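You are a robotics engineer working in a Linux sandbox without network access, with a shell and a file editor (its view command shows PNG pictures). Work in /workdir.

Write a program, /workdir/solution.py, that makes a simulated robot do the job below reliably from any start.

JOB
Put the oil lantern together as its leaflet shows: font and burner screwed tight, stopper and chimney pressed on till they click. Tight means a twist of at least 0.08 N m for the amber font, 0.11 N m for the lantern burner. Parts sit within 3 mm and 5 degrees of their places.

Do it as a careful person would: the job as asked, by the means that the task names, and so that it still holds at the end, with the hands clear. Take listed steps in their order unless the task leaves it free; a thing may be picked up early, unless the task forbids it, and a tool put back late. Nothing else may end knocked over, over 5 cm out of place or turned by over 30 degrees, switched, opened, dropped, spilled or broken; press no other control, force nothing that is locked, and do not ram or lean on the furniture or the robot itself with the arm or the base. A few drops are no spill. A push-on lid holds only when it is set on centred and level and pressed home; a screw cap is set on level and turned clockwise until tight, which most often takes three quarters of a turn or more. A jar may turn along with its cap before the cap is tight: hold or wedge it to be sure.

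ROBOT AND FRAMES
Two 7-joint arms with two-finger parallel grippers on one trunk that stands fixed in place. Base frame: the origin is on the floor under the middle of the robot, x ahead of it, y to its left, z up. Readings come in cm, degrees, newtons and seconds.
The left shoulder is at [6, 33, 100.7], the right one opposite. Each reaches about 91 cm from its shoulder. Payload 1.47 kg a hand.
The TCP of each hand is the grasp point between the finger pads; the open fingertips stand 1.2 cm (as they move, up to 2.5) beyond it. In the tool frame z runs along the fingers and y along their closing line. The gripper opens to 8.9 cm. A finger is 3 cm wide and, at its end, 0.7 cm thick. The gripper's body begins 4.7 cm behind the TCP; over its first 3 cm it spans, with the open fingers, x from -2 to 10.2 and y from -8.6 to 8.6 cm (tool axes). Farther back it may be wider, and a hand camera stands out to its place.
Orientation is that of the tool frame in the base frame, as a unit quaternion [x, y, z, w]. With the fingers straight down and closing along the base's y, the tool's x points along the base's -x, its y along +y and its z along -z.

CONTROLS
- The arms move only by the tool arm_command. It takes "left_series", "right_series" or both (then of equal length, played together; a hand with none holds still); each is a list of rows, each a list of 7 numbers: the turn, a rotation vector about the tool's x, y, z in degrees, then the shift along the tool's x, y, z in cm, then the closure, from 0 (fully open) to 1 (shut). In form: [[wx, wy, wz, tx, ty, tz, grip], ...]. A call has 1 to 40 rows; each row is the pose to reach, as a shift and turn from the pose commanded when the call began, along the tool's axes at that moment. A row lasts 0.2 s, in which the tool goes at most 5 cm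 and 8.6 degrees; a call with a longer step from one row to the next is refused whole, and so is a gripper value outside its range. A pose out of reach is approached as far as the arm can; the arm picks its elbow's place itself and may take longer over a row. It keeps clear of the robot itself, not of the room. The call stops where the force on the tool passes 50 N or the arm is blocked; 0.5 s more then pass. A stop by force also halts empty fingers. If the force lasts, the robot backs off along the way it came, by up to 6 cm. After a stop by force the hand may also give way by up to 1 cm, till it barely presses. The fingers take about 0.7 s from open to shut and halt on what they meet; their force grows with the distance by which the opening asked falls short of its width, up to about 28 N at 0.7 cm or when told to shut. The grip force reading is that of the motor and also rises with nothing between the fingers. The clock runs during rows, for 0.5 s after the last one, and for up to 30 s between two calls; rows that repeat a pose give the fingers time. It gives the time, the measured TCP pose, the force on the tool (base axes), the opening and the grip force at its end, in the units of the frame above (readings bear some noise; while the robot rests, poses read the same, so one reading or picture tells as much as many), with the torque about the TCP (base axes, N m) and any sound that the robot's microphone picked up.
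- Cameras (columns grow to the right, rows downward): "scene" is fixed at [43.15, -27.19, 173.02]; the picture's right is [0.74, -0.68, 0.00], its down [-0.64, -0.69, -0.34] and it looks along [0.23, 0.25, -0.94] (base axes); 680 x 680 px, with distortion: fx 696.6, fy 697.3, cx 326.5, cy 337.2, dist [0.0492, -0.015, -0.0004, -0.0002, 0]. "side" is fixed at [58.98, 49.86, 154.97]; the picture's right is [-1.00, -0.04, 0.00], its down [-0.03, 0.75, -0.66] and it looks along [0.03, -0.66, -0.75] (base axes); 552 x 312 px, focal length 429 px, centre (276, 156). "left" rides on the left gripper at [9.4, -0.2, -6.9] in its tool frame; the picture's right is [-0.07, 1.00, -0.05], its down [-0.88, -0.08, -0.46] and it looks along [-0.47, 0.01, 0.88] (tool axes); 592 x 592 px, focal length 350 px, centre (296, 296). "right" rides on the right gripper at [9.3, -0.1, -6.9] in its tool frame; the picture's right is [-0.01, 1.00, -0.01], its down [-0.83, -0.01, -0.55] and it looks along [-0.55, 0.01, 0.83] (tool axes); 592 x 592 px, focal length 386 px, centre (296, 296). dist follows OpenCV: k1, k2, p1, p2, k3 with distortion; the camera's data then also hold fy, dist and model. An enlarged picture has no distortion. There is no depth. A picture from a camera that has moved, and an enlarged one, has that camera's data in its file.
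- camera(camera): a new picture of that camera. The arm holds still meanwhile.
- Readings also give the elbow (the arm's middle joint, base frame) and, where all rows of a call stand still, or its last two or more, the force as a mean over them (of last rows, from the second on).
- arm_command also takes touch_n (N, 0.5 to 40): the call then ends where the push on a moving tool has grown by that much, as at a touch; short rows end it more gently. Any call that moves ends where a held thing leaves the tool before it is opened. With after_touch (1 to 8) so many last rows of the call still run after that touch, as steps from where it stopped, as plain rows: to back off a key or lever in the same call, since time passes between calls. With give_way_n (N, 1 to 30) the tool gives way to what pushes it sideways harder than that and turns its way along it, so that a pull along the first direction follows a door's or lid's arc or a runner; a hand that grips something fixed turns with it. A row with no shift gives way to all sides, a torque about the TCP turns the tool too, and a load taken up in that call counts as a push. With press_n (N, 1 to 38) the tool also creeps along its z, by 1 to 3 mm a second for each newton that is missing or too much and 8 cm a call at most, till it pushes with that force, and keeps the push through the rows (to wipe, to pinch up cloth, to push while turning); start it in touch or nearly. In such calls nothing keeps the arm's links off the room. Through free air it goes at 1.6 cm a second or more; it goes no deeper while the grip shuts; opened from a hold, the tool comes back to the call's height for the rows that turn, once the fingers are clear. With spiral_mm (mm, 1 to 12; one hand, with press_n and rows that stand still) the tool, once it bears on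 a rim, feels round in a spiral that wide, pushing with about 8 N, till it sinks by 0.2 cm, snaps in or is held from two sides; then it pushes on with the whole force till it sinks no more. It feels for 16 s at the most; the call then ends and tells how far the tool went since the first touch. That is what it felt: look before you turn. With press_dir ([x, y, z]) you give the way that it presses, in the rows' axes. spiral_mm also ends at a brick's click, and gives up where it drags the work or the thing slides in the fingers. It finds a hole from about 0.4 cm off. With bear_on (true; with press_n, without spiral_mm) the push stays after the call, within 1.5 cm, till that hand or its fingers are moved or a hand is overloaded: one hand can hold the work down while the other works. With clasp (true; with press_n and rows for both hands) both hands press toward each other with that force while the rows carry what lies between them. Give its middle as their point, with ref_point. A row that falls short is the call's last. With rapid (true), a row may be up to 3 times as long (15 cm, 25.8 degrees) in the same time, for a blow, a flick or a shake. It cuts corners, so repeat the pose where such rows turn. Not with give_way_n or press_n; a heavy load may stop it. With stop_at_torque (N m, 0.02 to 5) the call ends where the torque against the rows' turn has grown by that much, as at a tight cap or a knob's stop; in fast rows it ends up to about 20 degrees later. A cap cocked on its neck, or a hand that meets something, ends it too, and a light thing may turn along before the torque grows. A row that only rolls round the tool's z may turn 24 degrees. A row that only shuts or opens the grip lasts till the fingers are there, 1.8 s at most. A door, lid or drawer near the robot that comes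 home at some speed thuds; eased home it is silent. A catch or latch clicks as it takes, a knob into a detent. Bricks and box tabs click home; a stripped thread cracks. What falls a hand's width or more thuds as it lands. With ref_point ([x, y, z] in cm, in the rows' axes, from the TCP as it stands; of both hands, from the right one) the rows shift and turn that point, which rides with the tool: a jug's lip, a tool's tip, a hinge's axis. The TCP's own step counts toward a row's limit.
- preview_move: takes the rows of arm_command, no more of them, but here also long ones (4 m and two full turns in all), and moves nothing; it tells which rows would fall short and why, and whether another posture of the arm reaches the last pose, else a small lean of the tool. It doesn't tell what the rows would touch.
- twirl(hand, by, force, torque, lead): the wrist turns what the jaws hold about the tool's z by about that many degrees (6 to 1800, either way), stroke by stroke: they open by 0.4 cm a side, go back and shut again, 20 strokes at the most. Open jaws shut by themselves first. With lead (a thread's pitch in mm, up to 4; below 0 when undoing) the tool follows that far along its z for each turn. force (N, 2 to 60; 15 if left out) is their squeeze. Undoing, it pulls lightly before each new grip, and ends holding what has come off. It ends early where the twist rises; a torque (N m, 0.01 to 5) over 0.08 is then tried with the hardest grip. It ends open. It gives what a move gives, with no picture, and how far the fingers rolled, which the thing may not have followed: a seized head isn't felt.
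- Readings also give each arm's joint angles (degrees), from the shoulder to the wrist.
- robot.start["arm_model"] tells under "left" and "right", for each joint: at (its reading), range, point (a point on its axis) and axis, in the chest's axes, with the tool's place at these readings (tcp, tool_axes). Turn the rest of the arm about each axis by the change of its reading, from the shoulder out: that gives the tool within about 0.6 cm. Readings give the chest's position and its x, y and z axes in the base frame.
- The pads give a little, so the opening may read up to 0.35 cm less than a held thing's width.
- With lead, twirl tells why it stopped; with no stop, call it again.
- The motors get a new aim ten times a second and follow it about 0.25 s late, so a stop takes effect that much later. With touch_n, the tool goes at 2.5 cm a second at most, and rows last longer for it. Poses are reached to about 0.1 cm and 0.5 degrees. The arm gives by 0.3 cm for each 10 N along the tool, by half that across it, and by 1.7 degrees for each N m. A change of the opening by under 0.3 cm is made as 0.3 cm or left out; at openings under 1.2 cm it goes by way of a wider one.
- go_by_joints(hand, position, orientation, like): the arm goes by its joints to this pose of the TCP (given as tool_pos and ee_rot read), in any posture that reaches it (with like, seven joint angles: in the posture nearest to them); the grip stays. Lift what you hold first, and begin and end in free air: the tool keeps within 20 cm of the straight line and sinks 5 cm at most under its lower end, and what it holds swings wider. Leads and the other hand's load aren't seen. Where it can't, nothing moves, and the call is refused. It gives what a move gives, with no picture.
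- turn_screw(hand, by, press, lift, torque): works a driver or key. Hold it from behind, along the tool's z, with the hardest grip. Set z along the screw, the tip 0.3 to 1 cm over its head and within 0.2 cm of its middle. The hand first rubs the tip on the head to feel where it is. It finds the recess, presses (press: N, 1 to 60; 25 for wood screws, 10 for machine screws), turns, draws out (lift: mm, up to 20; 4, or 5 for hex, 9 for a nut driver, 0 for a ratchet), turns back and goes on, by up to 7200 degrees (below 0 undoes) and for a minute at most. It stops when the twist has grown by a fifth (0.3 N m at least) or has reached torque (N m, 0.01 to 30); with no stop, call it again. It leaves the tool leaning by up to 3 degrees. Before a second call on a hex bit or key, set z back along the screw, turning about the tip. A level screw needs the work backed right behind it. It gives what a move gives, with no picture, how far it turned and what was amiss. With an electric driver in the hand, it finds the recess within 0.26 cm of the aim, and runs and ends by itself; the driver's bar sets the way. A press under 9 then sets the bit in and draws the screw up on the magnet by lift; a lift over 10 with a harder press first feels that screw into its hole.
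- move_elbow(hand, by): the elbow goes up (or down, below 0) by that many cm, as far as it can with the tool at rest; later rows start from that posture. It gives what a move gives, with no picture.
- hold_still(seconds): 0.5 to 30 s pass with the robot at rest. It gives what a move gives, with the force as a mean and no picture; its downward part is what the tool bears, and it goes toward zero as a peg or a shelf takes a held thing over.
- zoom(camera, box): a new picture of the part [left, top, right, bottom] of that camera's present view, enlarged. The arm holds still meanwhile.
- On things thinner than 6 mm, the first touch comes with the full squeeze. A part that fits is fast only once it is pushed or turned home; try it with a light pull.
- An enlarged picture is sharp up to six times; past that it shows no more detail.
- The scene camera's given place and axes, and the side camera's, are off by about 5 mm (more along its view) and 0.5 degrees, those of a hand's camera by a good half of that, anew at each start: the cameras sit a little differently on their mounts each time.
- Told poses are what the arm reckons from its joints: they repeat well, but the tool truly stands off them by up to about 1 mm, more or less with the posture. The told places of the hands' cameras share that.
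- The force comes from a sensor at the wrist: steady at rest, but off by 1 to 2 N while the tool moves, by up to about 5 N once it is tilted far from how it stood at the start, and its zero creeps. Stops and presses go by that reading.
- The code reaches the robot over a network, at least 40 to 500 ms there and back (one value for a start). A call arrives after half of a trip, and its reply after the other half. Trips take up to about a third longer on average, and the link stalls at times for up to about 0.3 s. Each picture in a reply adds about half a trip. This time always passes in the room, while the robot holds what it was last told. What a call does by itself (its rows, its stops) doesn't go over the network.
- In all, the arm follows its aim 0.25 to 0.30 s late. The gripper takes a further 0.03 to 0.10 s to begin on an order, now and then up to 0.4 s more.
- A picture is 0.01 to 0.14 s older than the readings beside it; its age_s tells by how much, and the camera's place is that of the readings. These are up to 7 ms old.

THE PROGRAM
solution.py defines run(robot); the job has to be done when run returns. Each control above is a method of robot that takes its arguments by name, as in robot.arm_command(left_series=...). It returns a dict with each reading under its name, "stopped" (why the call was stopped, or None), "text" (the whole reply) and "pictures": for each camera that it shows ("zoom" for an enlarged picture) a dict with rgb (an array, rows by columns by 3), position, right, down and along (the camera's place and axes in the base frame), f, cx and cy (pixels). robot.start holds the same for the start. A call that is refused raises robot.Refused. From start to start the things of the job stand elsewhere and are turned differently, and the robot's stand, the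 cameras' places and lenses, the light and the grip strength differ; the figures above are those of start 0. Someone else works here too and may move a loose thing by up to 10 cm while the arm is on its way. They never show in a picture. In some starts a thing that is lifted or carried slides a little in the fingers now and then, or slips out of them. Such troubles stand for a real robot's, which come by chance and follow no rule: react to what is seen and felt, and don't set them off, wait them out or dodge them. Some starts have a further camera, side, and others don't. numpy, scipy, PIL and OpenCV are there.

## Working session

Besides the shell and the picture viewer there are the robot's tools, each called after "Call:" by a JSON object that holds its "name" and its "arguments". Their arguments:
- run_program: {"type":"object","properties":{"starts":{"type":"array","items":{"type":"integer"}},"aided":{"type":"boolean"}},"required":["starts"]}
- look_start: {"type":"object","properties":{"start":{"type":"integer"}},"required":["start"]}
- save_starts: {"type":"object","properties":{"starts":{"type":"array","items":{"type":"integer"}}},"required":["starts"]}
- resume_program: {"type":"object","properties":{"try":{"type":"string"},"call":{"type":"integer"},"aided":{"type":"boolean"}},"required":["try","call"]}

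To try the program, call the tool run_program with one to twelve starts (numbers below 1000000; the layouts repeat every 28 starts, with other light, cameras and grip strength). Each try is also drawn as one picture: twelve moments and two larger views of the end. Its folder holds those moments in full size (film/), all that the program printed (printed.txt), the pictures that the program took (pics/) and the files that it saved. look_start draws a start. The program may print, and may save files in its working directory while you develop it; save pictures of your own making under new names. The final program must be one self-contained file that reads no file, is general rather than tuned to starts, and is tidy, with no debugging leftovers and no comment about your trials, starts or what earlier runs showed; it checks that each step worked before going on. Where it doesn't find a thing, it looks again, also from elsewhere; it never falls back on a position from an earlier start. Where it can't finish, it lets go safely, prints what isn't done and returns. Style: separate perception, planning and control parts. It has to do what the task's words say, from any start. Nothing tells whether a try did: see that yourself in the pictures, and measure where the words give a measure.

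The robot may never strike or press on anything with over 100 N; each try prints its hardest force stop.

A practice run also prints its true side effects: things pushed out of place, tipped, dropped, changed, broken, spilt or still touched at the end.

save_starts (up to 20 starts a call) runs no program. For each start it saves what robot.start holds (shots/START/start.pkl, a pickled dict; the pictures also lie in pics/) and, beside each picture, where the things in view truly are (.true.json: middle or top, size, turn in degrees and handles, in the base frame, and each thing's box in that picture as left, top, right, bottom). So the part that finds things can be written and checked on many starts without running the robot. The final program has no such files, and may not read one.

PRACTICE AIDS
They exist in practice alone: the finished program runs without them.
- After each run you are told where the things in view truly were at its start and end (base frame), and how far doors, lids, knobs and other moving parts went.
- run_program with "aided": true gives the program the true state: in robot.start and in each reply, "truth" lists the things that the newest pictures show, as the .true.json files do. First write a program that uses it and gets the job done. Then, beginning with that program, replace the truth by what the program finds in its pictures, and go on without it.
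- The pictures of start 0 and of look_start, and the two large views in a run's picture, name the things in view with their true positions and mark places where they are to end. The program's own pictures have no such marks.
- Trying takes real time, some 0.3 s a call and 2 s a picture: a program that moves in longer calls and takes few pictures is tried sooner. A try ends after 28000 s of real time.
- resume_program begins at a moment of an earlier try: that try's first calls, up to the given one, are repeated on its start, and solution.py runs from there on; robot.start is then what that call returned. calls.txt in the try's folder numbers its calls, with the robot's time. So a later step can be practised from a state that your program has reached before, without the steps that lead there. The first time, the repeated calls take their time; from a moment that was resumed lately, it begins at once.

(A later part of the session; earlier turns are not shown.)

```bash
cd /workdir && ls && cat build && wc -l src/*.py && cat src/a_head.py src/b_models.py
```

```text
ba.py
build
cal0.pkl
cal1.pkl
dev.py
ds.py
e1.py
fv.py
lg
lib.py
mont.py
mz
pics
runs
shots
site.py_
solution.py
src
start0
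t1.py
t2.py
t3.py
t4.py
t5.py
tr.py
v
vis.py
xlib.py
#!/bin/bash
# build [final]: lib.py = the program; solution.py = program (+ dev log unless final)
cd /workdir; cat src/[a-z]_*.py > lib.py
if [ "$1" = final ]; then cp lib.py solution.py; else cat lib.py dev.py > solution.py; fi
python3 -c "import solution"
  104 src/a_head.py
  224 src/b_models.py
  173 src/c_edges.py
   72 src/d_search.py
  165 src/e_eyes.py
  209 src/f_plan.py
  169 src/g_control.py
  297 src/h_job.py
 1413 total
"""Assembles the oil lantern in the order of its leaflet.

Lengths are in cm, angles in degrees, forces in N. The file has five parts: models of
the kit and the hand, perception, planning, control, and the job itself.
"""
import itertools
from dataclasses import dataclass, field

import cv2
import numpy as np
from scipy import ndimage
from scipy.optimize import least_squares
from scipy.spatial import ConvexHull
from scipy.spatial.transform import Rotation

UP = np.array([0.0, 0.0, 1.0])


class Trouble(Exception):
    """A step could not be done."""


class Lost(Trouble):
    """A part is not where it should be."""


class Slipped(Lost):
    """A part is no longer in the hand."""


def unit(v):
    return v / np.linalg.norm(v, axis=-1, keepdims=True)


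def heading(azimuth):
    a = np.radians(azimuth)
    return np.stack([np.cos(a), np.sin(a), np.zeros_like(a)], -1)


def azimuth_of(v):
    return float(np.degrees(np.arctan2(v[1], v[0])))


def wrap(angle, period=360.0):
    return (angle + period / 2) % period - period / 2


def rotation(vector):
    return Rotation.from_rotvec(vector, degrees=True).as_matrix()


def turn_of(R):
    return Rotation.from_matrix(R).as_rotvec(degrees=True)


def swing(a, b):
    """The smallest rotation that takes the unit vector a to b."""
    axis = np.cross(a, b)
    size = np.linalg.norm(axis)
    if size < 1e-9:
        return np.eye(3) if a @ b > 0 else np.diag([1.0, -1.0, -1.0])
    return rotation(axis / size * np.degrees(np.arctan2(size, a @ b)))


def angle_between(a, b):
    return float(np.degrees(np.arccos(np.clip(a @ b, -1, 1))))


def flat(v):
    return np.linalg.norm(np.asarray(v)[..., :2], axis=-1)


@dataclass
class Pose:
    """A frame: its origin and, as columns, its axes."""
    p: np.ndarray
    R: np.ndarray = field(default_factory=lambda: np.eye(3))

    def __matmul__(self, other):
        return Pose(self.p + self.R @ other.p, self.R @ other.R)

    def inverse(self):
        return Pose(-self.R.T @ self.p, self.R.T)

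    def out(self, points):
        return np.asarray(points, float) @ self.R.T + self.p

    def into(self, points):
        return (np.asarray(points, float) - self.p) @ self.R

    def shifted(self, by):
        return Pose(self.p + by, self.R)

    def turned(self, R, about):
        return Pose(about + R @ (self.p - about), R @ self.R)

    @property
    def axis(self):
        return self.R[:, 2]

    @property
    def lean(self):
        return angle_between(self.axis, UP)



# ----------------------------------------------------------------------------------------
# Models of the kit and the hand
# ----------------------------------------------------------------------------------------

class Shape:
    """A turned part, standing on its origin. All pairs are (radius, height).

    section is the outline of its solid, rims are its sharp circular edges, and walls are
    the stretches of its side whose silhouette shows clearly.
    """
    CELL = 0.02
    MARGIN = 1.5

    def __init__(self, scale, section, rims=(), walls=(), opaque=True):
        self.section = np.array(section, float) * scale
        self.rims = np.array(rims, float) * scale
        self.walls = [np.array(wall, float) * scale for wall in walls]
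        self.opaque = opaque
        self.radius, self.height = self.section.max(0)
        cells = np.array([self.height + 2 * self.MARGIN, self.radius + self.MARGIN]) / self.CELL
        solid = np.zeros(cells.astype(int), np.uint8)
        cv2.fillPoly(solid, [np.round((self.section + [0, self.MARGIN]) / self.CELL).astype(np.int32)], 1)
        self._core = cv2.distanceTransform(solid, cv2.DIST_L2, 5) > 2
        covered = np.maximum.accumulate(solid[::-1])[::-1]
        self._clearance = cv2.distanceTransform(1 - covered, cv2.DIST_L2, 5) * self.CELL

    def _cells(self, points):
        rows, columns = self._core.shape
        r = np.minimum(np.hypot(points[..., 0], points[..., 1]) / self.CELL + 0.5, columns - 1)
        z = np.clip((points[..., 2] + self.MARGIN) / self.CELL + 0.5, 0, rows - 1)
        return z.astype(int), r.astype(int)

    def contains(self, points):
        return self._core[self._cells(points)]

    def clearance(self, points):
        """Distance of points from the part and the space under it, capped near MARGIN."""
        return self._clearance[self._cells(points)]

    def skin(self):
        return np.vstack([r * heading(np.arange(0.0, 360, 15)) + z * UP for r, z in self.section])

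    def edges(self, eye):
        """Points and tangents on the rims, and on the silhouette as seen from eye."""
        points, tangents = [], []
        for r, z in self.rims:
            angles = np.linspace(0, 360, int(50 + 25 * r), endpoint=False)
            points.append(r * heading(angles) + z * UP)
            tangents.append(heading(angles + 90))
        for wall in self.walls:
            for (r0, z0), (r1, z1) in zip(wall, wall[1:]):
                grazing = (r0 + (eye[2] - z0) * (r1 - r0) / (z1 - z0)) / max(flat(eye), 1e-6)
                if abs(grazing) > 0.9:
                    continue
                for side in (-1, 1):
                    out = heading(azimuth_of(eye) + side * np.degrees(np.arccos(grazing)))
                    low, high = r0 * out + z0 * UP, r1 * out + z1 * UP
                    shares = np.linspace(0.1, 0.9, int(6 + 5 * (z1 - z0)))[:, None]
                    points.append(low + shares * (high - low))
                    tangents.append(np.tile(unit(high - low), (len(shares), 1)))
        return np.vstack(points), np.vstack(tangents)


KIT = {
    "foot": dict(
        section=[(0, 0), (4.91, 0), (4.91, 0.39), (4.72, 0.76), (2.2, 1.7), (1.15, 2.5), (1.15, 2.95), (1.74, 3.35),
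                 (1.74, 3.83), (0.49, 3.83), (0.49, 4.4), (0.39, 4.59), (0, 4.59)],
        rims=[(4.91, 0.39), (4.72, 0.76), (1.74, 3.83), (0.39, 4.59)]),
    "font": dict(
        section=[(0, 0), (1.9, 0), (1.9, 0.9), (3.6, 1.9), (4.35, 3.5), (3.8, 4.6), (2.4, 5.1), (1.64, 5.32),
                 (1.64, 6.73), (1.21, 6.73), (1.21, 7.07), (1.07, 7.07), (1.0, 6.98), (1.0, 5.97), (0, 5.97)],
        rims=[(1.64, 6.73), (1.07, 7.07), (1.0, 6.98), (1.64, 5.32)], walls=[[(1.64, 5.32), (1.64, 6.73)]]),
    "filler": dict(
        section=[(0.423, 0), (0.7, 0), (0.7, 1.0), (0.517, 1.0), (0.423, 0.9)],
        rims=[(0.7, 1.0), (0.517, 1.0), (0.423, 0.9)]),
    "stopper": dict(
        section=[(0, 0), (0.42, 0), (0.42, 0.54), (0.69, 0.54), (0.69, 1.45), (0.58, 1.555), (0, 1.555)],
        rims=[(0.69, 0.54), (0.69, 1.45), (0.58, 1.555)], walls=[[(0.7, 0.54), (0.7, 1.45)]]),
    "ring": dict(
        section=[(4.7, 2.6), (5.56, 2.6), (5.56, 3.73), (5.465, 3.73), (5.37, 3.62), (5.37, 2.85), (4.7, 2.85)],
        rims=[(5.565, 3.73), (5.465, 3.73), (5.37, 3.62), (5.37, 2.85), (4.7, 2.85), (5.56, 2.6), (1.92, 0.355),
              (1.28, 0.355)]),
    "hub": dict(section=[(1.28, 0), (1.92, 0), (1.92, 0.355), (1.28, 0.355)]),
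    "burner": dict(
        section=[(0, 0), (0.95, 0), (0.95, 0.75), (1.38, 0.75), (1.42, 1.2), (1.95, 2.1), (2.355, 2.48),
                 (2.355, 3.75), (2.205, 3.75), (2.06, 3.6), (2.06, 2.78), (0.56, 2.78), (0.56, 5.29), (0.43, 5.29),
                 (0.35, 5.21), (0.35, 4.0), (0, 4.0)],
        rims=[(2.355, 3.75), (2.205, 3.75), (2.06, 3.6), (0.56, 5.29), (0.43, 5.29), (0.35, 5.21), (2.355, 2.48),
              (2.06, 2.78)]),
    "knob": dict(section=[(0, 1.0), (2.3, 1.0), (2.3, 2.2), (0, 2.2)], opaque=False),
    "wick": dict(
        section=[(0.646, 0), (0.917, 0), (0.917, 2.3), (0.646, 2.3)],
        rims=[(0.917, 0), (0.917, 2.3), (0.646, 2.3)], walls=[[(0.917, 0), (0.917, 2.3)]]),
    "spreader": dict(
        section=[(0, 0), (0.31, 0), (0.31, 1.12), (0.625, 1.12), (0.625, 2.25), (0.82, 2.35), (0.82, 2.48), (0, 2.48)],
        rims=[(0.82, 2.48), (0.625, 1.12)], walls=[[(0.625, 1.12), (0.625, 2.25)]]),
    "chimney": dict(
        section=[(1.8, 0), (2.0, 0), (2.0, 1.35), (2.45, 2.7), (2.7, 3.9), (2.5, 5.0), (2.05, 6.5), (1.68, 8.2),
                 (1.585, 12.97), (1.377, 12.97), (1.48, 8.2), (2.5, 3.9), (1.8, 1.35)],
        rims=[(1.585, 12.97), (1.377, 12.97)], opaque=False),
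    "shade": dict(
        section=[(4.9, 0), (5.2, 0), (5.2, 1.1), (5.9, 2.4), (5.2, 4.2), (4.2, 5.5), (2.9, 6.5), (2.65, 7.0),
                 (2.65, 8.39), (2.366, 8.39), (2.366, 6.8), (4.9, 4.1), (5.5, 2.4), (4.9, 1.1)],
        rims=[(2.65, 8.39), (2.366, 8.39)]),
}
FILLER_ON_FONT = np.array([3.047, 0.0, 4.74])


@dataclass(frozen=True)
class Part:
    """How a part is held and where it goes."""
    width: float            # between the pads
    tips: tuple             # heights on it down to which the fingers may go, the best first
    room: float = 0.8       # by how much each finger opens beyond that
    across: tuple = (0.0,)  # where across the pads it may lie
    aside: float = 0.0      # how far from its axis it is held
    rest: float = 0.0       # how far over the table the holder keeps it
    host: str = ""          # what it goes on
    seat: float = 0.0       # its height on the host when it is home
    entry: float = 0.0      # how far above that it first meets the host
    short: float = 0.0      # how far above that it stops when merely set on
    torque: float = 0.0     # the twist in N m to screw it to
    clicks: bool = False


PARTS = {
    "foot": Part(3.48, (2.7,)),
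    "font": Part(3.28, (5.5, 5.95), host="foot", seat=3.83, entry=0.76, short=0.47, torque=0.18),
    "stopper": Part(1.38, (0.78,), 0.55, (-0.6, 0.6), rest=0.555, host="filler", seat=0.46, entry=0.54, short=0.1,
                    clicks=True),
    "ring": Part(1.08, (2.2,), 0.65, aside=5.01, host="font", seat=6.73, entry=0.34),
    "burner": Part(4.71, (2.75,), 0.55, rest=0.42, host="font", seat=6.33, entry=0.75, short=0.33, torque=0.22),
    "wick": Part(1.83, (1.25, 1.6), 0.45, (0.0, -0.7, 0.7), rest=1.09, host="burner", seat=2.78, entry=2.51),
    "spreader": Part(1.64, (1.4, 1.9), 0.45, (0.0, -0.7, 0.7), rest=0.41, host="burner", seat=4.17, entry=1.12),
    "chimney": Part(3.2, (10.6,), host="burner", seat=2.78, entry=0.97, short=0.1, clicks=True),
    "shade": Part(5.3, (7.0,), host="ring", seat=2.85, entry=0.88),
}

FULL_OPENING = 8.87


def fingertip(width):
    """How far the fingertips stand beyond the TCP at an opening."""
    return np.sqrt(5.5 ** 2 - (width / 2 - 0.889) ** 2) - 3.004


def finger_boxes(width):
    """Opposite corners of boxes round the pads, their backs and the knuckles, in the tool frame."""
    y, z = width / 2, fingertip(width)
    one = [((-1.5, y, z - 4.0), (1.5, y + 0.72, z)),
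           ((-0.85, y, z - 4.0), (0.85, y + 1.4, z - 0.6)),
           ((-1.5, y - 0.1, z - 5.2), (1.5, y + 2.3, z - 3.8)),
           ((-1.5, y - 0.1, -9.5), (1.5, y + 4.4, z - 5.2))]
    return [np.sort(np.array(box) * [1, side, 1], axis=0) for box in one for side in (-1, 1)]


def fingers_hide(eye, points, width):
    hidden = np.zeros(len(points), bool)
    for low, high in finger_boxes(width):
        a, b = (low - 0.03 - eye) / (points - eye + 1e-9), (high + 0.03 - eye) / (points - eye + 1e-9)
        enter, leave = np.minimum(a, b).max(1), np.maximum(a, b).min(1)
        hidden |= (enter < leave) & (enter < 1)
    return hidden


def hand_cloud(width):
    """Points on the outside of the fingers, the gripper's body and the camera, in the tool frame."""
    bulk = [((-2.5, -4.5, -9.0), (2.5, 4.5, -4.7)), ((-5.0, -5.5, -24.0), (5.0, 5.5, -7.0)),
            ((2.5, -1.8, -11.0), (8.0, 1.8, -5.5)), ((6.0, -3.2, -12.0), (13.0, 3.2, -4.2))]
    clouds = []
    for boxes, spacing in ((finger_boxes(width), 0.75), (np.array(bulk), 1.5)):
        for low, high in boxes:
            ticks = [np.linspace(a, b, int(np.ceil((b - a) / spacing)) + 1) for a, b in zip(low, high)]
            points = np.stack(np.meshgrid(*ticks), -1).reshape(-1, 3)
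            clouds.append(points[((points == low) | (points == high)).any(1)])
    return np.vstack(clouds)


class Bench:
    """What is known of the table: its height, the kit's scale and the pose of each part.

    The font's x axis points to its filler, the ring's to the middle of a gap between spokes.
    """

    def __init__(self, scale, level):
        self.scale, self.level = scale, level
        self.shapes = {name: Shape(scale, **sizes) for name, sizes in KIT.items()}
        self.poses = {}
        self.lantern = ["foot"]
        self.holder = None
        self.border = None

    def pose(self, name):
        if name == "filler":
            return self.poses["font"] @ Pose(FILLER_ON_FONT * self.scale)
        return self.poses[name]

    def seat(self, name):
        return self.pose(PARTS[name].host).p + PARTS[name].seat * self.scale * UP

    def bodies(self, without=()):
        """Pairs of shape and pose. The burner's knob may stand out to either side of the holder."""
        names = [name for name in self.poses if name not in without]
        bodies = [(self.shapes[name], self.poses[name]) for name in names]
        if "font" in names:
            bodies.append((self.shapes["filler"], self.pose("filler")))
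        if "ring" in names:
            bodies.append((self.shapes["hub"], self.poses["ring"]))
        if "burner" in names and "burner" not in self.lantern and self.holder is not None:
            bodies += [(self.shapes["knob"], self.poses["burner"].shifted(side * self.holder.R[:, 1]))
                       for side in (-1, 1)]
        return bodies

    def move_lantern(self, motion):
        for name in self.lantern:
            self.poses[name] = motion @ self.poses[name]

    def note_layout(self):
        """Notes the holder, and the area between the parts, which is sure to be table top."""
        first, last = self.poses["stopper"].p, self.poses["spreader"].p
        self.holder = Pose((first + last) / 2, rotation(azimuth_of(last - first) * UP))
        self.border = ConvexHull(np.vstack([pose.out(shape.skin()) for shape, pose in self.bodies()])[:, :2]).equations
```

```bash
cd /workdir && cat src/c_edges.py src/d_search.py
```

```text
# ----------------------------------------------------------------------------------------
# Perception
# ----------------------------------------------------------------------------------------

FEWEST_EDGES = 25
SURE_SHARE = 0.5


@dataclass
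class Camera:
    """A pinhole camera. hand holds the pose and the opening of the gripper that it rides on."""
    pose: Pose
    f: float
    centre: np.ndarray
    size: np.ndarray
    hand: tuple = None

    def project(self, points):
        q = self.pose.into(points)
        return self.centre + self.f * q[..., :2] / np.maximum(q[..., 2:], 0.1)

    def shows(self, points, margin=4):
        uv = self.project(points)
        return np.all((uv >= margin) & (uv <= self.size - 1 - margin), axis=-1)

    def pixels_per_cm(self, point):
        return self.f / max(self.pose.into(point)[2], 1.0)

    def outline(self, points, tangents):
        """Pixels and unit normals of points on edges."""
        uv = self.project(points)
        along = unit(self.project(points + 0.01 * tangents) - uv + 1e-12)
        return uv, np.stack([-along[..., 1], along[..., 0]], -1)

    def sees(self, points, bodies):
        """Which points show past the bodies (pairs of shape and pose) and the camera's own hand."""
        seen = self.shows(points)
        depth = np.arange(0.26, 5.5, 0.04) ** 2
        rays = points[:, None] + depth[None, :, None] * unit(self.pose.p - points)[:, None]
        spread = np.linalg.norm(points - points.mean(0), axis=1).max()
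        for shape, pose in bodies:
            if shape.opaque and flat(pose.into(rays.mean(0))).min() < shape.radius + spread:
                seen &= ~shape.contains(pose.into(rays)).any(1)
        if self.hand is not None:
            tool, width = self.hand
            seen &= ~fingers_hide(tool.into(self.pose.p), tool.into(points), width)
        return seen

    def visible_edges(self, shape, pose, others=()):
        points, tangents = shape.edges(pose.into(self.pose.p))
        seen = self.sees(pose.out(points), [(shape, pose), *others])
        return points[seen], tangents[seen]


class View(Camera):
    """A picture with the camera that took it, whose told pose is put right by correction."""

    def __init__(self, picture, correction, hand=None):
        axes = np.column_stack([picture["right"], picture["down"], picture["along"]])
        self.told = Pose(np.array(picture["position"], float), Rotation.from_matrix(axes).as_matrix())
        self.rgb = np.asarray(picture["rgb"])
        super().__init__(self.told @ correction, picture["f"], np.array([picture["cx"], picture["cy"]]) - 0.5,
                         np.array(self.rgb.shape[1::-1]), hand)
        if picture.get("dist") is not None:
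            ideal = np.array([[self.f, 0, self.centre[0]], [0, self.f, self.centre[1]], [0, 0, 1]])
            lens = ideal + np.diag([0, picture.get("fy", self.f) - self.f, 0])
            self.rgb = cv2.undistort(self.rgb, lens, np.array(picture["dist"], float), None, ideal)
        self.tones = np.sqrt(self.rgb.astype(np.float32) * 255 + 500)
        self.smooth = cv2.GaussianBlur(self.tones, (0, 0), 1.0)


def sample(image, uv, border=cv2.BORDER_REPLICATE):
    uv = uv.astype(np.float32)
    return cv2.remap(image, uv[..., 0], uv[..., 1], cv2.INTER_LINEAR, borderMode=border)


def edge_field(image, half):
    """Edge direction at each pixel as (cos, sin) of twice its angle; faint edges count less."""
    gx = cv2.Scharr(image, cv2.CV_32F, 1, 0) / 32
    gy = cv2.Scharr(image, cv2.CV_32F, 0, 1) / 32
    xx, yy, xy = (gx * gx).sum(2), (gy * gy).sum(2), (gx * gy).sum(2)
    return np.dstack([xx - yy, 2 * xy]) / (xx + yy + half ** 2)[..., None]


def nearest_edges(view, uv, normals, reach):
    """Offset in pixels and weight of the likeliest edge along each normal."""
    steps = np.arange(-np.ceil(reach) - 2, np.ceil(reach) + 2.5)
    sideways = np.stack([normals[:, 1], -normals[:, 0]], -1)[:, None]
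    line = uv[:, None] + steps[None, :, None] * normals[:, None]
    lanes = [sample(view.smooth, line + k * sideways) for k in (-2, 0, 2)]
    profile = sum(lanes) / 3
    across = np.linalg.norm(profile[:, 2:] - profile[:, :-2], axis=2) / 2
    along = np.linalg.norm(lanes[2] - lanes[0], axis=2)[:, 2:-2] / 4
    before, here, after = across[:, :-2], across[:, 1:-1], across[:, 2:]
    peak = (here >= before) & (here > after) & (along < 0.5 * here)
    offsets = steps[2:-2] + np.clip(0.5 * (after - before) / (2 * here - before - after + 1e-6), -0.5, 0.5)
    merit = peak * here / (here + 6.0) * np.exp(-1.5 * (offsets / reach) ** 2)
    rows, best = np.arange(len(uv)), merit.argmax(1)
    strength = here[rows, best] * (merit[rows, best] > 0)
    return offsets[rows, best], strength ** 2 / (strength ** 2 + 2.0 ** 2)


def fit_edges(view, model, sigma):
    """Finds the parameters that lay a model's edges on those of the picture.

    model maps the parameters to points and tangents; they start at zero, with the prior
    spread sigma. Returns them and the share of the model that lies on edges.
    """
    x = np.zeros(len(sigma))
    for reach in (0.12, 0.1, 0.07, 0.05, 0.04, 0.03, 0.03):
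        points, tangents = model(x)
        uv, normals = view.outline(points, tangents)
        density = view.pixels_per_cm(points.mean(0))
        width = max(reach * density, 2.0)
        offset, weight = nearest_edges(view, uv, normals, width)
        share = float(np.mean(weight * (abs(offset) < max(1.0, 0.022 * density))))
        slope = np.stack([((view.project(model(x + d)[0]) - uv) * normals).sum(1) / d.sum()
                          for d in np.diag(sigma * 1e-2)], 1)
        weight = weight / (1 + (2.5 * offset / width) ** 2) / (2.0 + 0.04 * density) ** 2
        x = x + np.linalg.solve(np.diag(sigma ** -2.0) + slope.T @ (slope * weight[:, None]),
                                slope.T @ (weight * offset) - x / sigma ** 2)
    return x, share


def likely_poses(view, shape, guesses, span, others, count=4):
    """The guesses, shifted level by up to span, whose edges agree best with the picture."""
    step = max(0.045, span / 26)
    middle = guesses[len(guesses) // 2].out(shape.rims[:, 1].mean() * UP)
    blur = max(1.0, 0.5 * step * view.pixels_per_cm(middle))
    directions = edge_field(cv2.GaussianBlur(view.tones, (0, 0), blur), 3.0 / blur)
    ticks = np.arange(-round(span / step), round(span / step) + 1) * step
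    shifts = np.stack(np.meshgrid(ticks, ticks, 0.0), -1).reshape(-1, 3)
    found = []
    for guess in guesses:
        points, tangents = view.visible_edges(shape, guess, others)
        if len(points) < FEWEST_EDGES:
            continue
        keep = slice(None, None, max(1, len(points) // 160))
        points, tangents = guess.out(points[keep]), tangents[keep] @ guess.R.T
        _, n = view.outline(points, tangents)
        wanted = np.stack([n[:, 0] ** 2 - n[:, 1] ** 2, 2 * n[:, 0] * n[:, 1]], -1)
        seen = sample(directions, view.project(points[None] + shifts[:, None]), cv2.BORDER_CONSTANT)
        score = (seen * wanted).sum((1, 2)) / (len(points) + FEWEST_EDGES)
        grid = score.reshape(len(ticks), -1)
        peaks = np.flatnonzero(grid >= cv2.dilate(grid, np.ones((5, 5))))
        found += [(score[k], guess.shifted(shifts[k])) for k in peaks[np.argsort(-score[peaks])][:count]]
    found.sort(key=lambda item: -item[0])
    return [pose for score, pose in found[:count] if score > 0.7 * found[0][0]]


def refine_pose(view, shape, start, rise, lean, others):
    """Lays a part's edges on the picture; rise and lean are the spreads allowed in height and tilt."""
    points, tangents = view.visible_edges(shape, start, others)
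    if len(points) < FEWEST_EDGES:
        return start, 0.0
    pivot = start.out(points[:, 2].mean() * UP)

    def placed(x):
        return start.turned(rotation(start.R[:, :2] @ x[3:]), pivot).shifted(x[:3])

    def model(x):
        pose = placed(x)
        return pose.out(points), tangents @ pose.R.T
    x, share = fit_edges(view, model, np.array([0.5, 0.5, rise, lean, lean]))
    return placed(x), share


def fit_pose(view, shape, guesses, span, rise=0.07, lean=0.01, others=()):
    """The pose of a part near one of the guesses, and the share of its edges that the picture confirms."""
    fits = [refine_pose(view, shape, start, rise, lean, others)
            for start in likely_poses(view, shape, guesses, span, others)]
    return max(fits, key=lambda fit: fit[1], default=(guesses[0], 0.0))


# Colours as (red against white, green against red, blue against red).
BRASS, AMBER, OPAL, FELT, SLATE = ((0.42, 0.75, 0.32), (0.41, 0.6, 0.4), (0.85, 1.0, 0.96),
                                   (0.75, 0.98, 0.91), (0.38, 1.05, 1.1))

# How the parts look from afar: circles as (radius, height, 1 if lighter inside, -1 if darker,
# else 0) and bands as (inner radius, outer radius, height, colour).
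LOOKS = {
    "ring": ([(5.6, 3.2, 0), (4.7, 2.85, 0), (1.92, 0.3, 0), (1.29, 0.3, 0)], [(4.9, 5.4, 3.2, BRASS)]),
    "shade": ([(5.9, 2.4, 1), (2.33, 8.4, -1)], [(3.8, 5.3, 4.5, OPAL)]),
    "font": ([(4.35, 3.5, -1)], [(2.4, 3.2, 4.8, AMBER), (3.2, 4.0, 4.3, AMBER), (0, 1.5, 6.8, BRASS)]),
    "foot": ([(4.9, 0.4, 0), (4.9, 0.4, -1), (1.75, 3.85, 0)], [(2.2, 4.5, 1.3, BRASS), (0, 2.0, 3.8, BRASS)]),
    "chimney": ([(1.72, 13.0, -1), (1.24, 13.0, 1)], []),
    "burner": ([(2.37, 3.4, 0)], [(0, 2.1, 3.3, BRASS)]),
    "wick": ([(0.93, 2.3, 1), (0.6, 2.3, -1)], [(0.65, 0.9, 2.3, FELT)]),
    "spreader": ([(0.81, 2.45, 0)], [(0, 0.55, 2.5, BRASS)]),
    "stopper": ([(0.7, 1.2, 0)], [(0, 0.45, 1.5, BRASS)]),
}


class Overview:
    """A picture laid over a rectangle of the table, in which parts are sought."""

    def __init__(self, view, low, high, cell, white):
        self.view, self.cell, self.white = view, cell, white
        x, y = np.meshgrid(np.arange(low[0], high[0], cell), np.arange(low[1], high[1], cell))
        self.grid = np.dstack([x, y, np.zeros_like(x)])

    def _layer(self, image, height):
        return sample(image, self.view.project(self.grid + height * UP))

    def _offsets(self, radius):
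        ticks = np.arange(-int(radius / self.cell) - 3, int(radius / self.cell) + 4) * self.cell
        x, y = np.meshgrid(ticks, ticks)
        return np.hypot(x, y), np.arctan2(y, x)

    def roundness(self, radius, height, lighter):
        """For each place, the share of a circle round it that lies on an edge."""
        layer = cv2.GaussianBlur(self._layer(self.view.tones, height), (0, 0), 0.8)
        r, angle = self._offsets(radius)
        weight = np.exp(-(1.4 * (r - radius) / self.cell) ** 2)

        def agreement(vectors, turns):
            return sum(cv2.filter2D(vectors[..., k], -1, weight * wave(turns * angle) / weight.sum())
                       for k, wave in enumerate((np.cos, np.sin)))
        share = agreement(edge_field(layer, 7.0), 2)
        if lighter:
            slope = np.dstack(np.gradient(layer.mean(2))[::-1])
            share = np.minimum(share, -lighter * agreement(slope / np.hypot(flat(slope), 4.0)[..., None], 1))
        return share

    def off_colour(self, inner, outer, height, colour):
        """For each place, how unlike that colour a band round it is, from 0 to 1."""
        r, _ = self._offsets(outer)
        weight = (r >= inner) & (r <= outer)
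        band = cv2.filter2D(self._layer(self.view.rgb, height) / self.white, -1, weight / weight.sum()) + 0.01
        error = (np.log(band[..., 0] / colour[0]) / 0.5) ** 2
        error += (((band[..., 1:] / band[..., :1] - colour[1:]) / (0.15, 0.3)) ** 2).sum(2)
        return error / (1 + error)

    def candidates(self, name, scale, level, count):
        """The likeliest places of a part that stands at that level, each with its score."""
        circles, bands = LOOKS[name]
        score = np.mean([self.roundness(r * scale, level + z * scale, lighter) for r, z, lighter in circles], axis=0)
        for inner, outer, z, colour in bands:
            score -= self.off_colour(inner * scale, outer * scale, level + z * scale, colour) / len(bands)
        score[~self.view.shows(self.grid + level * UP)] = -9
        span = int(1.5 * circles[0][0] / self.cell) | 1
        peaks = np.argwhere((score >= cv2.dilate(score, np.ones((span, span)))) & (score > -9))
        peaks = sorted(map(tuple, peaks), key=lambda peak: -score[peak])[:count]
        return [(self.grid[peak] + level * UP, float(score[peak])) for peak in peaks]
```

```bash
cd /workdir && cat src/e_eyes.py src/f_plan.py
```

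```text
def facing(pose, azimuth):
    """The pose turned about its own axis till its x axis points to that azimuth."""
    return Pose(pose.p, swing(UP, pose.axis) @ rotation(azimuth * UP))


def find_gap(view, bench, ring):
    """The ring's pose with its x axis midway between two spokes."""
    ring = facing(ring, 0.0)
    spokes = np.linspace(2.3, 3.3, 12)[:, None, None] * heading(np.arange(360.0)) + 0.2 * UP
    band = sample(view.smooth, view.project(ring.out(spokes * bench.scale))).mean(0)
    contrast = np.linalg.norm(band - ndimage.median_filter(band, (25, 1), mode="wrap"), axis=1)
    contrast = np.sqrt(ndimage.uniform_filter1d(contrast, 7, mode="wrap").clip(0))
    return facing(ring, contrast.reshape(3, 120).sum(0).argmax() + 60.0)


def find_filler(view, bench, font):
    """The font's pose with its x axis to the filler, or None."""
    guesses = [facing(font, a) @ Pose(FILLER_ON_FONT * bench.scale) for a in range(0, 360, 6)]
    filler, share = fit_pose(view, bench.shapes["filler"], guesses, 0.18, 0.15, others=[(bench.shapes["font"], font)])
    return facing(font, azimuth_of(filler.p - font.p)) if share > SURE_SHARE else None


def solve_mount(sightings):
    """How a hand camera truly sits, the kit's scale and the ring's place, or None if the sightings disagree.

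    Each sighting is the camera's told pose and the pose in its frame of a ring of scale 1.
    """
    def errors(x):
        correction = Pose(x[:3], rotation(x[3:6]))
        rings = [told @ correction @ Pose(seen.p * x[6], seen.R) for told, seen in sightings]
        return np.concatenate([x[:3] / 0.3, x[3:6] / 0.5, x[10:] / 0.02,
                               *[(ring.p - x[7:10]) / 0.03 for ring in rings],
                               *[(ring.axis[:2] - x[10:]) / 0.002 for ring in rings]])
    told, seen = sightings[0]
    fit = least_squares(errors, np.r_[np.zeros(6), 1.0, told.out(seen.p), 0.0, 0.0])
    if abs(fit.fun).max() > 5:
        return None
    return Pose(fit.x[:3], rotation(fit.x[3:6])), fit.x[6], fit.x[7:10]


class Eye:
    """One camera. For a hand's camera, hand() gives the tool's pose and the opening."""

    def __init__(self, robot, name, hand=lambda: None):
        self.robot, self.name, self.hand = robot, name, hand
        self.correction = Pose(np.zeros(3))
        self.lens = View(robot.start["pictures"][name], self.correction)
        self.mount = hand()[0].inverse() @ self.lens.told if hand() else self.lens.told
        self.white = None

    def camera(self, hand):
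        """The camera as it would stand with the hand in that state."""
        told = hand[0] @ self.mount if hand else self.mount
        return Camera(told @ self.correction, self.lens.f, self.lens.centre, self.lens.size, hand)

    def whole(self):
        view = View(self.robot.camera(camera=self.name)["pictures"][self.name], self.correction, self.hand())
        if self.white is None:
            pixels = view.rgb.reshape(-1, 3)
            self.white = np.median(pixels[pixels.min(1) >= np.percentile(pixels.min(1), 95)], axis=0)
        return view

    def close_up(self, points, margin):
        """An enlarged picture of the points, with that much room round them."""
        camera = self.camera(self.hand())
        uv = camera.project(points).clip(0, camera.size)
        side = np.ptp(uv, axis=0).max() + 2 * margin * camera.pixels_per_cm(points.mean(0))
        side = int(np.clip(side, camera.size.min() / 6 + 1, camera.size.min()))
        corner = np.clip((uv.min(0) + uv.max(0) - side) / 2, 0, camera.size - side).astype(int)
        reply = self.robot.zoom(camera=self.name, box=[*corner.tolist(), *(corner + side).tolist()])
        return View(reply["pictures"]["zoom"], self.correction, self.hand())

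    def picture_of(self, shape, pose, margin):
        return self.close_up(pose.out(shape.edges(UP)[0]), margin)

    def spot_ring(self, low, high, levels):
        """Roughly where a ring of scale 1 stands, on a table at one of those levels."""
        overview = Overview(self.whole(), low, high, 0.2, self.white)
        found = [one for level in levels for one in overview.candidates("ring", 1.0, level, 1)]
        return max(found, key=lambda one: one[1])[0]

    def sight_ring(self, shape, place, span, depth):
        """The view and the pose of a ring near place, whose distance is known only to that share."""
        view = self.picture_of(shape, Pose(place), span + 0.3)
        guesses = [Pose(place + k * (place - view.pose.p)) for k in np.arange(-depth, depth + 1e-6, 0.01)]
        ring, share = fit_pose(view, shape, guesses, span, rise=2.0, lean=3.0)
        if share < SURE_SHARE:
            raise Lost("the shade ring is not to be seen")
        return view, refine_pose(view, shape, ring, 2.0, 3.0, ())[0]

    def align(self, bench):
        """Corrects this camera's place by the ring, whose place is known."""
        view, ring = self.sight_ring(bench.shapes["ring"], bench.poses["ring"].p, 3.0, 0.03)
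        self.correction = self.correction.shifted((bench.poses["ring"].p - ring.p) @ view.told.R)

    def confirm(self, bench, name, place, span=0.6):
        """The pose of a part that seems to stand at place, and the share of its edges that show."""
        shape = bench.shapes[name]
        view = self.close_up(place + shape.skin(), span + 0.3)
        pose, share = fit_pose(view, shape, [Pose(place)], span, rise=0.15)
        if name == "ring":
            pose = find_gap(view, bench, pose)
        if name == "font":
            pose = find_filler(view, bench, pose) or pose
        return pose, share

    def survey(self, bench, names, low, high):
        """Seeks loose parts in a rectangle of the table, notes their poses and returns those not found."""
        wide, near, missing = Overview(self.whole(), low, high, 0.2, self.white), None, list(names)
        for name in sorted(names, key=list(LOOKS).index):
            overview = wide
            if bench.shapes[name].radius < 1.5:
                centre = bench.holder if "burner" in bench.lantern else bench.poses.get("burner")
                if centre is None:
                    continue
                near = near or Overview(self.close_up(centre.p[None], 19), centre.p - 19, centre.p + 19, 0.07, self.white)
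                overview = near
            taken = [(shape, pose) for shape, pose in bench.bodies(without=missing) if shape is not bench.shapes["knob"]]
            places = [one for rest in {0.0, PARTS[name].rest}
                      for one in overview.candidates(name, bench.scale, bench.level + rest * bench.scale, 12)
                      if all(flat(one[0] - pose.p) > shape.radius for shape, pose in taken)]
            best = SURE_SHARE
            for place, _ in sorted(places, key=lambda one: -one[1])[:6]:
                pose, share = self.confirm(bench, name, place)
                if share > best:
                    bench.poses[name], best = pose, share
                if best > 0.7:
                    break
            if best > SURE_SHARE:
                missing.remove(name)
        return missing

    def locate(self, bench, name, span, held=(), lean=0.01, rise=0.07):
        """The exact pose of a part that stands within span of where it is thought to be."""
        shape, guess = bench.shapes[name], bench.pose(name)
        view = self.picture_of(shape, guess, span + (2.4 if name == "font" and not held else 0.3))
        others = [body for body in bench.bodies() if body[0] is not shape] + list(held)
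        pose, share = fit_pose(view, shape, [guess], span, rise, lean, others)
        if share < SURE_SHARE:
            raise Lost(f"the {name} is not where it was")
        if name == "ring" and name not in bench.lantern:
            return find_gap(view, bench, pose)
        if name == "font" and not held:
            return find_filler(view, bench, pose) or pose
        return pose

    def held(self, bench, name, grip):
        """The pose in the tool frame of a part that was held as in grip, but may have slid."""
        shape, tool = bench.shapes[name], self.hand()[0]
        guess = tool @ grip
        view = self.picture_of(shape, guess, 0.9)
        pose, share = fit_pose(view, shape, [guess], 0.3, lean=3.0)
        free, free_share = refine_pose(view, shape, pose, 1.0, 3.0, ())
        if share < 0.65 or abs(free.p[2] - guess.p[2]) > 0.15:
            pads = tool.out(fingertip(self.hand()[1]) * UP)
            guesses = [guess.turned(rotation(pitch * tool.R[:, 1]), pads).shifted(-slide * UP)
                       for pitch in range(-15, 16, 5) for slide in np.arange(-0.4, 1.7, 0.2)]
            slid, slid_share = fit_pose(view, shape, guesses, 0.4, rise=1.0, lean=5.0)
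            if max(free_share, slid_share) > share + 0.03:
                pose, share = (free, free_share) if free_share > slid_share else (slid, slid_share)
        if share < SURE_SHARE:
            raise Trouble(f"the {name} can't be made out in the hand")
        return tool.inverse() @ pose


# ----------------------------------------------------------------------------------------
# Planning
# ----------------------------------------------------------------------------------------

def hand_axes(azimuth, tilt):
    """Fingers down with the camera toward azimuth, the fingers leaning that way by tilt."""
    return rotation(azimuth * UP) @ rotation([0, -tilt, 0]) @ np.diag([1.0, -1.0, -1.0])


def grips(name, scale):
    """Ways to hold an upright part: a cost and the part's pose in the tool frame, the cheapest first."""
    part, ways = PARTS[name], []
    sides = (-1, 1) if part.aside else (0,)
    for tilt, tips, across, side in itertools.product(range(0, 56, 5), part.tips, part.across, sides):
        if part.aside:
            x, higher = 0.0, -np.sin(np.radians(tilt))
        else:
            x = min(across, -tilt / 30) if across <= 0 else across
            x = max(x, -0.8)
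            higher = (1.35 + x) * np.sin(np.radians(tilt))
        if abs(higher) < 0.46:
            axes = hand_axes(0, tilt)
            edge = [x, side * part.aside * scale, fingertip(part.width * scale)]
            cost = tilt + 12 * part.tips.index(tips) + 4 * part.across.index(across)
            ways.append((cost, Pose((tips * scale + higher) * UP - axes @ edge, axes).inverse()))
    return sorted(ways, key=lambda way: way[0])


def set_upright(tool, grip, place):
    """The tool pose nearest to tool in its turn that stands the held part upright on place."""
    R = swing((tool @ grip).axis, UP) @ tool.R
    return Pose(place - R @ grip.p, R)


def taut(values):
    """The lowest arch that lies over all the values."""
    arch = np.array(values, float)
    for i, j in itertools.combinations(range(len(arch)), 2):
        arch[i:j + 1] = np.maximum(arch[i:j + 1], np.linspace(values[i], values[j], j - i + 1))
    return arch


@dataclass
class Transfer:
    """Where to take a part, where to set it down, and how far it can then be turned clockwise."""
    cost: float
    grip: Pose
    pick: Pose
    place: Pose
    sweep: float


class Planner:
    """Plans the poses and paths of one arm."""
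    WRIST_BEHIND = 24.68
    WRIST_ASIDE = 7.6
    STRETCH = 64.85
    MOST_ROLL = 145

    def __init__(self, shoulder):
        self.shoulder = shoulder

    def outward(self, point):
        return azimuth_of(point - self.shoulder)

    def roll(self, tool):
        """How far the camera is turned from pointing away from the shoulder."""
        return wrap(azimuth_of(tool.R[:, 1]) + 90 - self.outward(tool.p))

    def slack(self, tool):
        """How much farther the arm could stretch."""
        x, y, z = tool.into(self.shoulder)
        return self.STRETCH - np.hypot(np.hypot(x, y) - self.WRIST_ASIDE, z + self.WRIST_BEHIND)

    def rest(self):
        side = np.sign(self.shoulder[1])
        return Pose(self.shoulder + [22, 9 * side, 7.5], hand_axes(10 * side, 0))

    def leaned(self, tool, angle):
        return tool.turned(rotation(angle * heading(self.outward(tool.p) - 90)), tool.p)

    def _lift_and_lean(self, tool, cloud, bodies, floor, margin):
        """How far to raise a pose till the cloud is over all things, and to lean it to stay in reach."""
        for lean in range(0, 31, 2):
            pose = self.leaned(tool, lean)
            points = pose.out(cloud)
            lift = max(0.0, floor - points[:, 2].min())
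            for shape, body in bodies:
                over = points[flat(points - body.p) < shape.radius + margin, 2]
                lift = max(lift, body.p[2] + shape.height + margin - over.min(initial=np.inf))
            if self.slack(pose.shifted(lift * UP)) > 0.5:
                break
        return lift, lean

    def above(self, bench, tool, cloud, margin=1.5):
        lift, lean = self._lift_and_lean(tool, cloud, bench.bodies(), bench.level + 4, margin)
        return self.leaned(tool, lean).shifted(lift * UP)

    def line(self, start, roll, end):
        """Poses from start to end; the wrist, now at roll, turns the way that its range allows."""
        turn = self.outward(end.p) + self.roll(end) - self.outward(start.p) - roll
        rest = turn_of(rotation(-turn * UP) @ end.R @ start.R.T)
        count = int(max(np.linalg.norm(end.p - start.p) / 1.5, abs(turn) / 6, np.linalg.norm(rest) / 4)) + 2
        return [Pose(start.p + k * (end.p - start.p), rotation(k * turn * UP) @ rotation(k * rest) @ start.R)
                for k in np.linspace(0, 1, count)]

    def route(self, bench, start, roll, end, cloud, margin=1.5, floor=4.0):
        """A path that rises from start, arches over what is in the way and comes down to end."""
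        line, bodies = self.line(start, roll, end), bench.bodies()
        lifts, leans = zip(*[self._lift_and_lean(pose, cloud, bodies, bench.level + floor, margin) for pose in line])
        return [self.leaned(pose, lean).shifted(lift * UP)
                for pose, lift, lean in zip(line, taut(lifts), taut(leans))] + [end]

    def awkwardness(self, tool, cloud, bodies, lift):
        """The cost of working at a pose that is come to from lift above; infinite if it can't be done."""
        slack, roll = min(self.slack(tool), self.slack(tool.shifted(lift * UP))), abs(self.roll(tool))
        if slack < 0.4 or roll > self.MOST_ROLL:
            return np.inf
        points = tool.out(cloud)
        gap = min((shape.clearance(pose.into(points)).min() for shape, pose in bodies if flat(pose.p - tool.p) < 25),
                  default=1.0)
        if gap < 0.1:
            return np.inf
        return 0.06 * roll + 5 * max(0.0, 2.0 - slack) + 100 * max(0.0, 0.4 - gap)

    def _best_turn(self, pose, turns, grip, cloud, bodies, lift, sweep=0):
        """Cost, tool pose and free clockwise sweep for the best of the turns, which are 10 degrees apart."""
        tools = [pose @ Pose(np.zeros(3), rotation(turn * UP)) @ grip.inverse() for turn in turns]
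        costs = np.array([self.awkwardness(tool, cloud, bodies, lift) for tool in tools])
        options = [(np.take(costs, range(k - steps, k + 1), mode="wrap").max() + 0.25 * (sweep - 10 * steps),
                    tool, 10 * steps) for k, tool in enumerate(tools) for steps in range(sweep // 10 + 1)]
        return min(options, key=lambda option: option[0])

    def transfer(self, bench, name, goal, turns=range(0, 360, 10), lift=1.0, sweep=0):
        """The best way to bring a part to goal, turned by one of turns; its cost may be infinite."""
        part = PARTS[name]
        cloud = hand_cloud(part.width * bench.scale + 2 * part.room)
        here = bench.bodies()
        there = bench.bodies(without=bench.lantern if name in bench.lantern else [name])
        between_spokes = [a + b for a in (0, 120, 240) for b in (0, -10, 10, -20, 20)]
        best = None
        for cost, grip in grips(name, bench.scale):
            if best is not None and cost >= best.cost:
                break
            taking, pick, _ = self._best_turn(bench.poses[name], between_spokes if part.aside else range(0, 360, 10),
                                              grip, cloud, here, 2.5)
            if best is None or cost + taking < best.cost:
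                grip = pick.inverse() @ bench.poses[name]
                setting, place, free = self._best_turn(goal, turns, grip, cloud, there, lift, sweep)
                if best is None or cost + taking + setting < best.cost:
                    best = Transfer(cost + taking + setting, grip, pick, place, free)
        return best

    def fitting(self, bench, name):
        """The transfer of a part to its seat on the lantern."""
        part = PARTS[name]
        goal = facing(Pose(bench.seat(name)), azimuth_of(bench.pose(part.host).R[:, 0]))
        turns = [a + b for a in (0, 120, 240) for b in (0, -15, 15, -30, 30)] if part.aside else range(0, 360, 10)
        top = max(bench.poses[other].p[2] + bench.shapes[other].height for other in bench.lantern)
        return self.transfer(bench, name, goal, turns, top + 2 - goal.p[2], 160 if part.torque else 0)

    def straight_down(self, bench, name, point, width, across=0.0):
        """The best upright pose with the fingertips round or on a point of a part."""
        grip = Pose(np.array([across, 0, fingertip(width)]), hand_axes(0, 0).T)
        cost, tool, _ = self._best_turn(Pose(point), range(0, 360, 10), grip, hand_cloud(width),
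                                        bench.bodies(without=[name]), 1.0)
        if np.isinf(cost):
            raise Trouble(f"the hand can't stand upright over the {name}")
        return tool

    def viewpoint(self, bench, name, tool, cloud, camera_at, load):
        """A pose near tool from which the hand's camera sees a part past the load (shape and grip)."""
        shape, target = bench.shapes[name], bench.pose(name)
        others = [body for body in bench.bodies() if body[0] is not shape]
        poses = [self.above(bench, tool.shifted(-back * heading(azimuth_of(tool.R[:, 0]))), cloud) for back in range(13)]
        counts = np.array([len(camera_at(pose).visible_edges(shape, target, [(load[0], pose @ load[1]), *others])[0])
                           * (self.slack(pose) > 0.3) for pose in poses])
        return poses[np.argmax(counts >= 0.88 * counts.max())]

    def looking_at(self, point, distance, roll=0, tilt=15, bank=0):
        """A pose with the point that far before the hand, as near to these angles as the arm reaches."""
        for k in np.linspace(0, 1, 21):
            axes = hand_axes(self.outward(point) + (1 - k) * roll, tilt + k * (55 - tilt)) @ rotation([bank, 0, 0])
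            tool = Pose(point - axes @ [2.5, 0, distance], axes)
            if self.slack(tool) > 1.5:
                break
        return tool

    def calibration_poses(self, point, distance):
        return [self.looking_at(point, distance + more, *angles) for more, angles in
                ((2, (0, 15, 0)), (3, (-70, 32, 0)), (0, (-130, 0, 0)), (5, (0, 40, 0)), (3, (70, 32, 0)), (0, (130, 0, 0)))]

    def site(self, bench, farthest, wishes):
        """The best place for the lantern: near enough, and with the wished gaps to the loose parts."""
        now, radius = bench.poses["foot"].p, max(bench.shapes[name].radius for name in bench.lantern)
        ticks = np.arange(-30, 30.1, 0.25)
        places = now + np.stack(np.meshgrid(ticks, ticks, 0.0), -1).reshape(-1, 3)
        inside = -(places[:, :2] @ bench.border[:, :2].T + bench.border[:, 2]).max(1)
        beyond = np.maximum(abs(bench.holder.into(places))[:, :2] - np.array([9.1, 2.7]) * bench.scale, 0)
        gaps = [(flat(beyond) - bench.shapes["foot"].radius, 1.0)]
        gaps += [(flat(places - pose.p) - bench.shapes[name].radius - radius, wishes.get(name, 1.5))
                 for name, pose in bench.poses.items() if name not in bench.lantern]
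        cost = 0.02 * flat(places - now) + 0.3 * (flat(places - now) > 0) + 10 * np.maximum(3.5 - inside, 0)
        cost += 0.5 * np.maximum(flat(places - self.shoulder) - farthest, 0) ** 2
        for gap, wish in gaps:
            cost += 2 * np.maximum(1 - gap / wish, 0) ** 2 + 100 * np.maximum(0.6 - gap, 0)
        return places[cost.argmin()]
```

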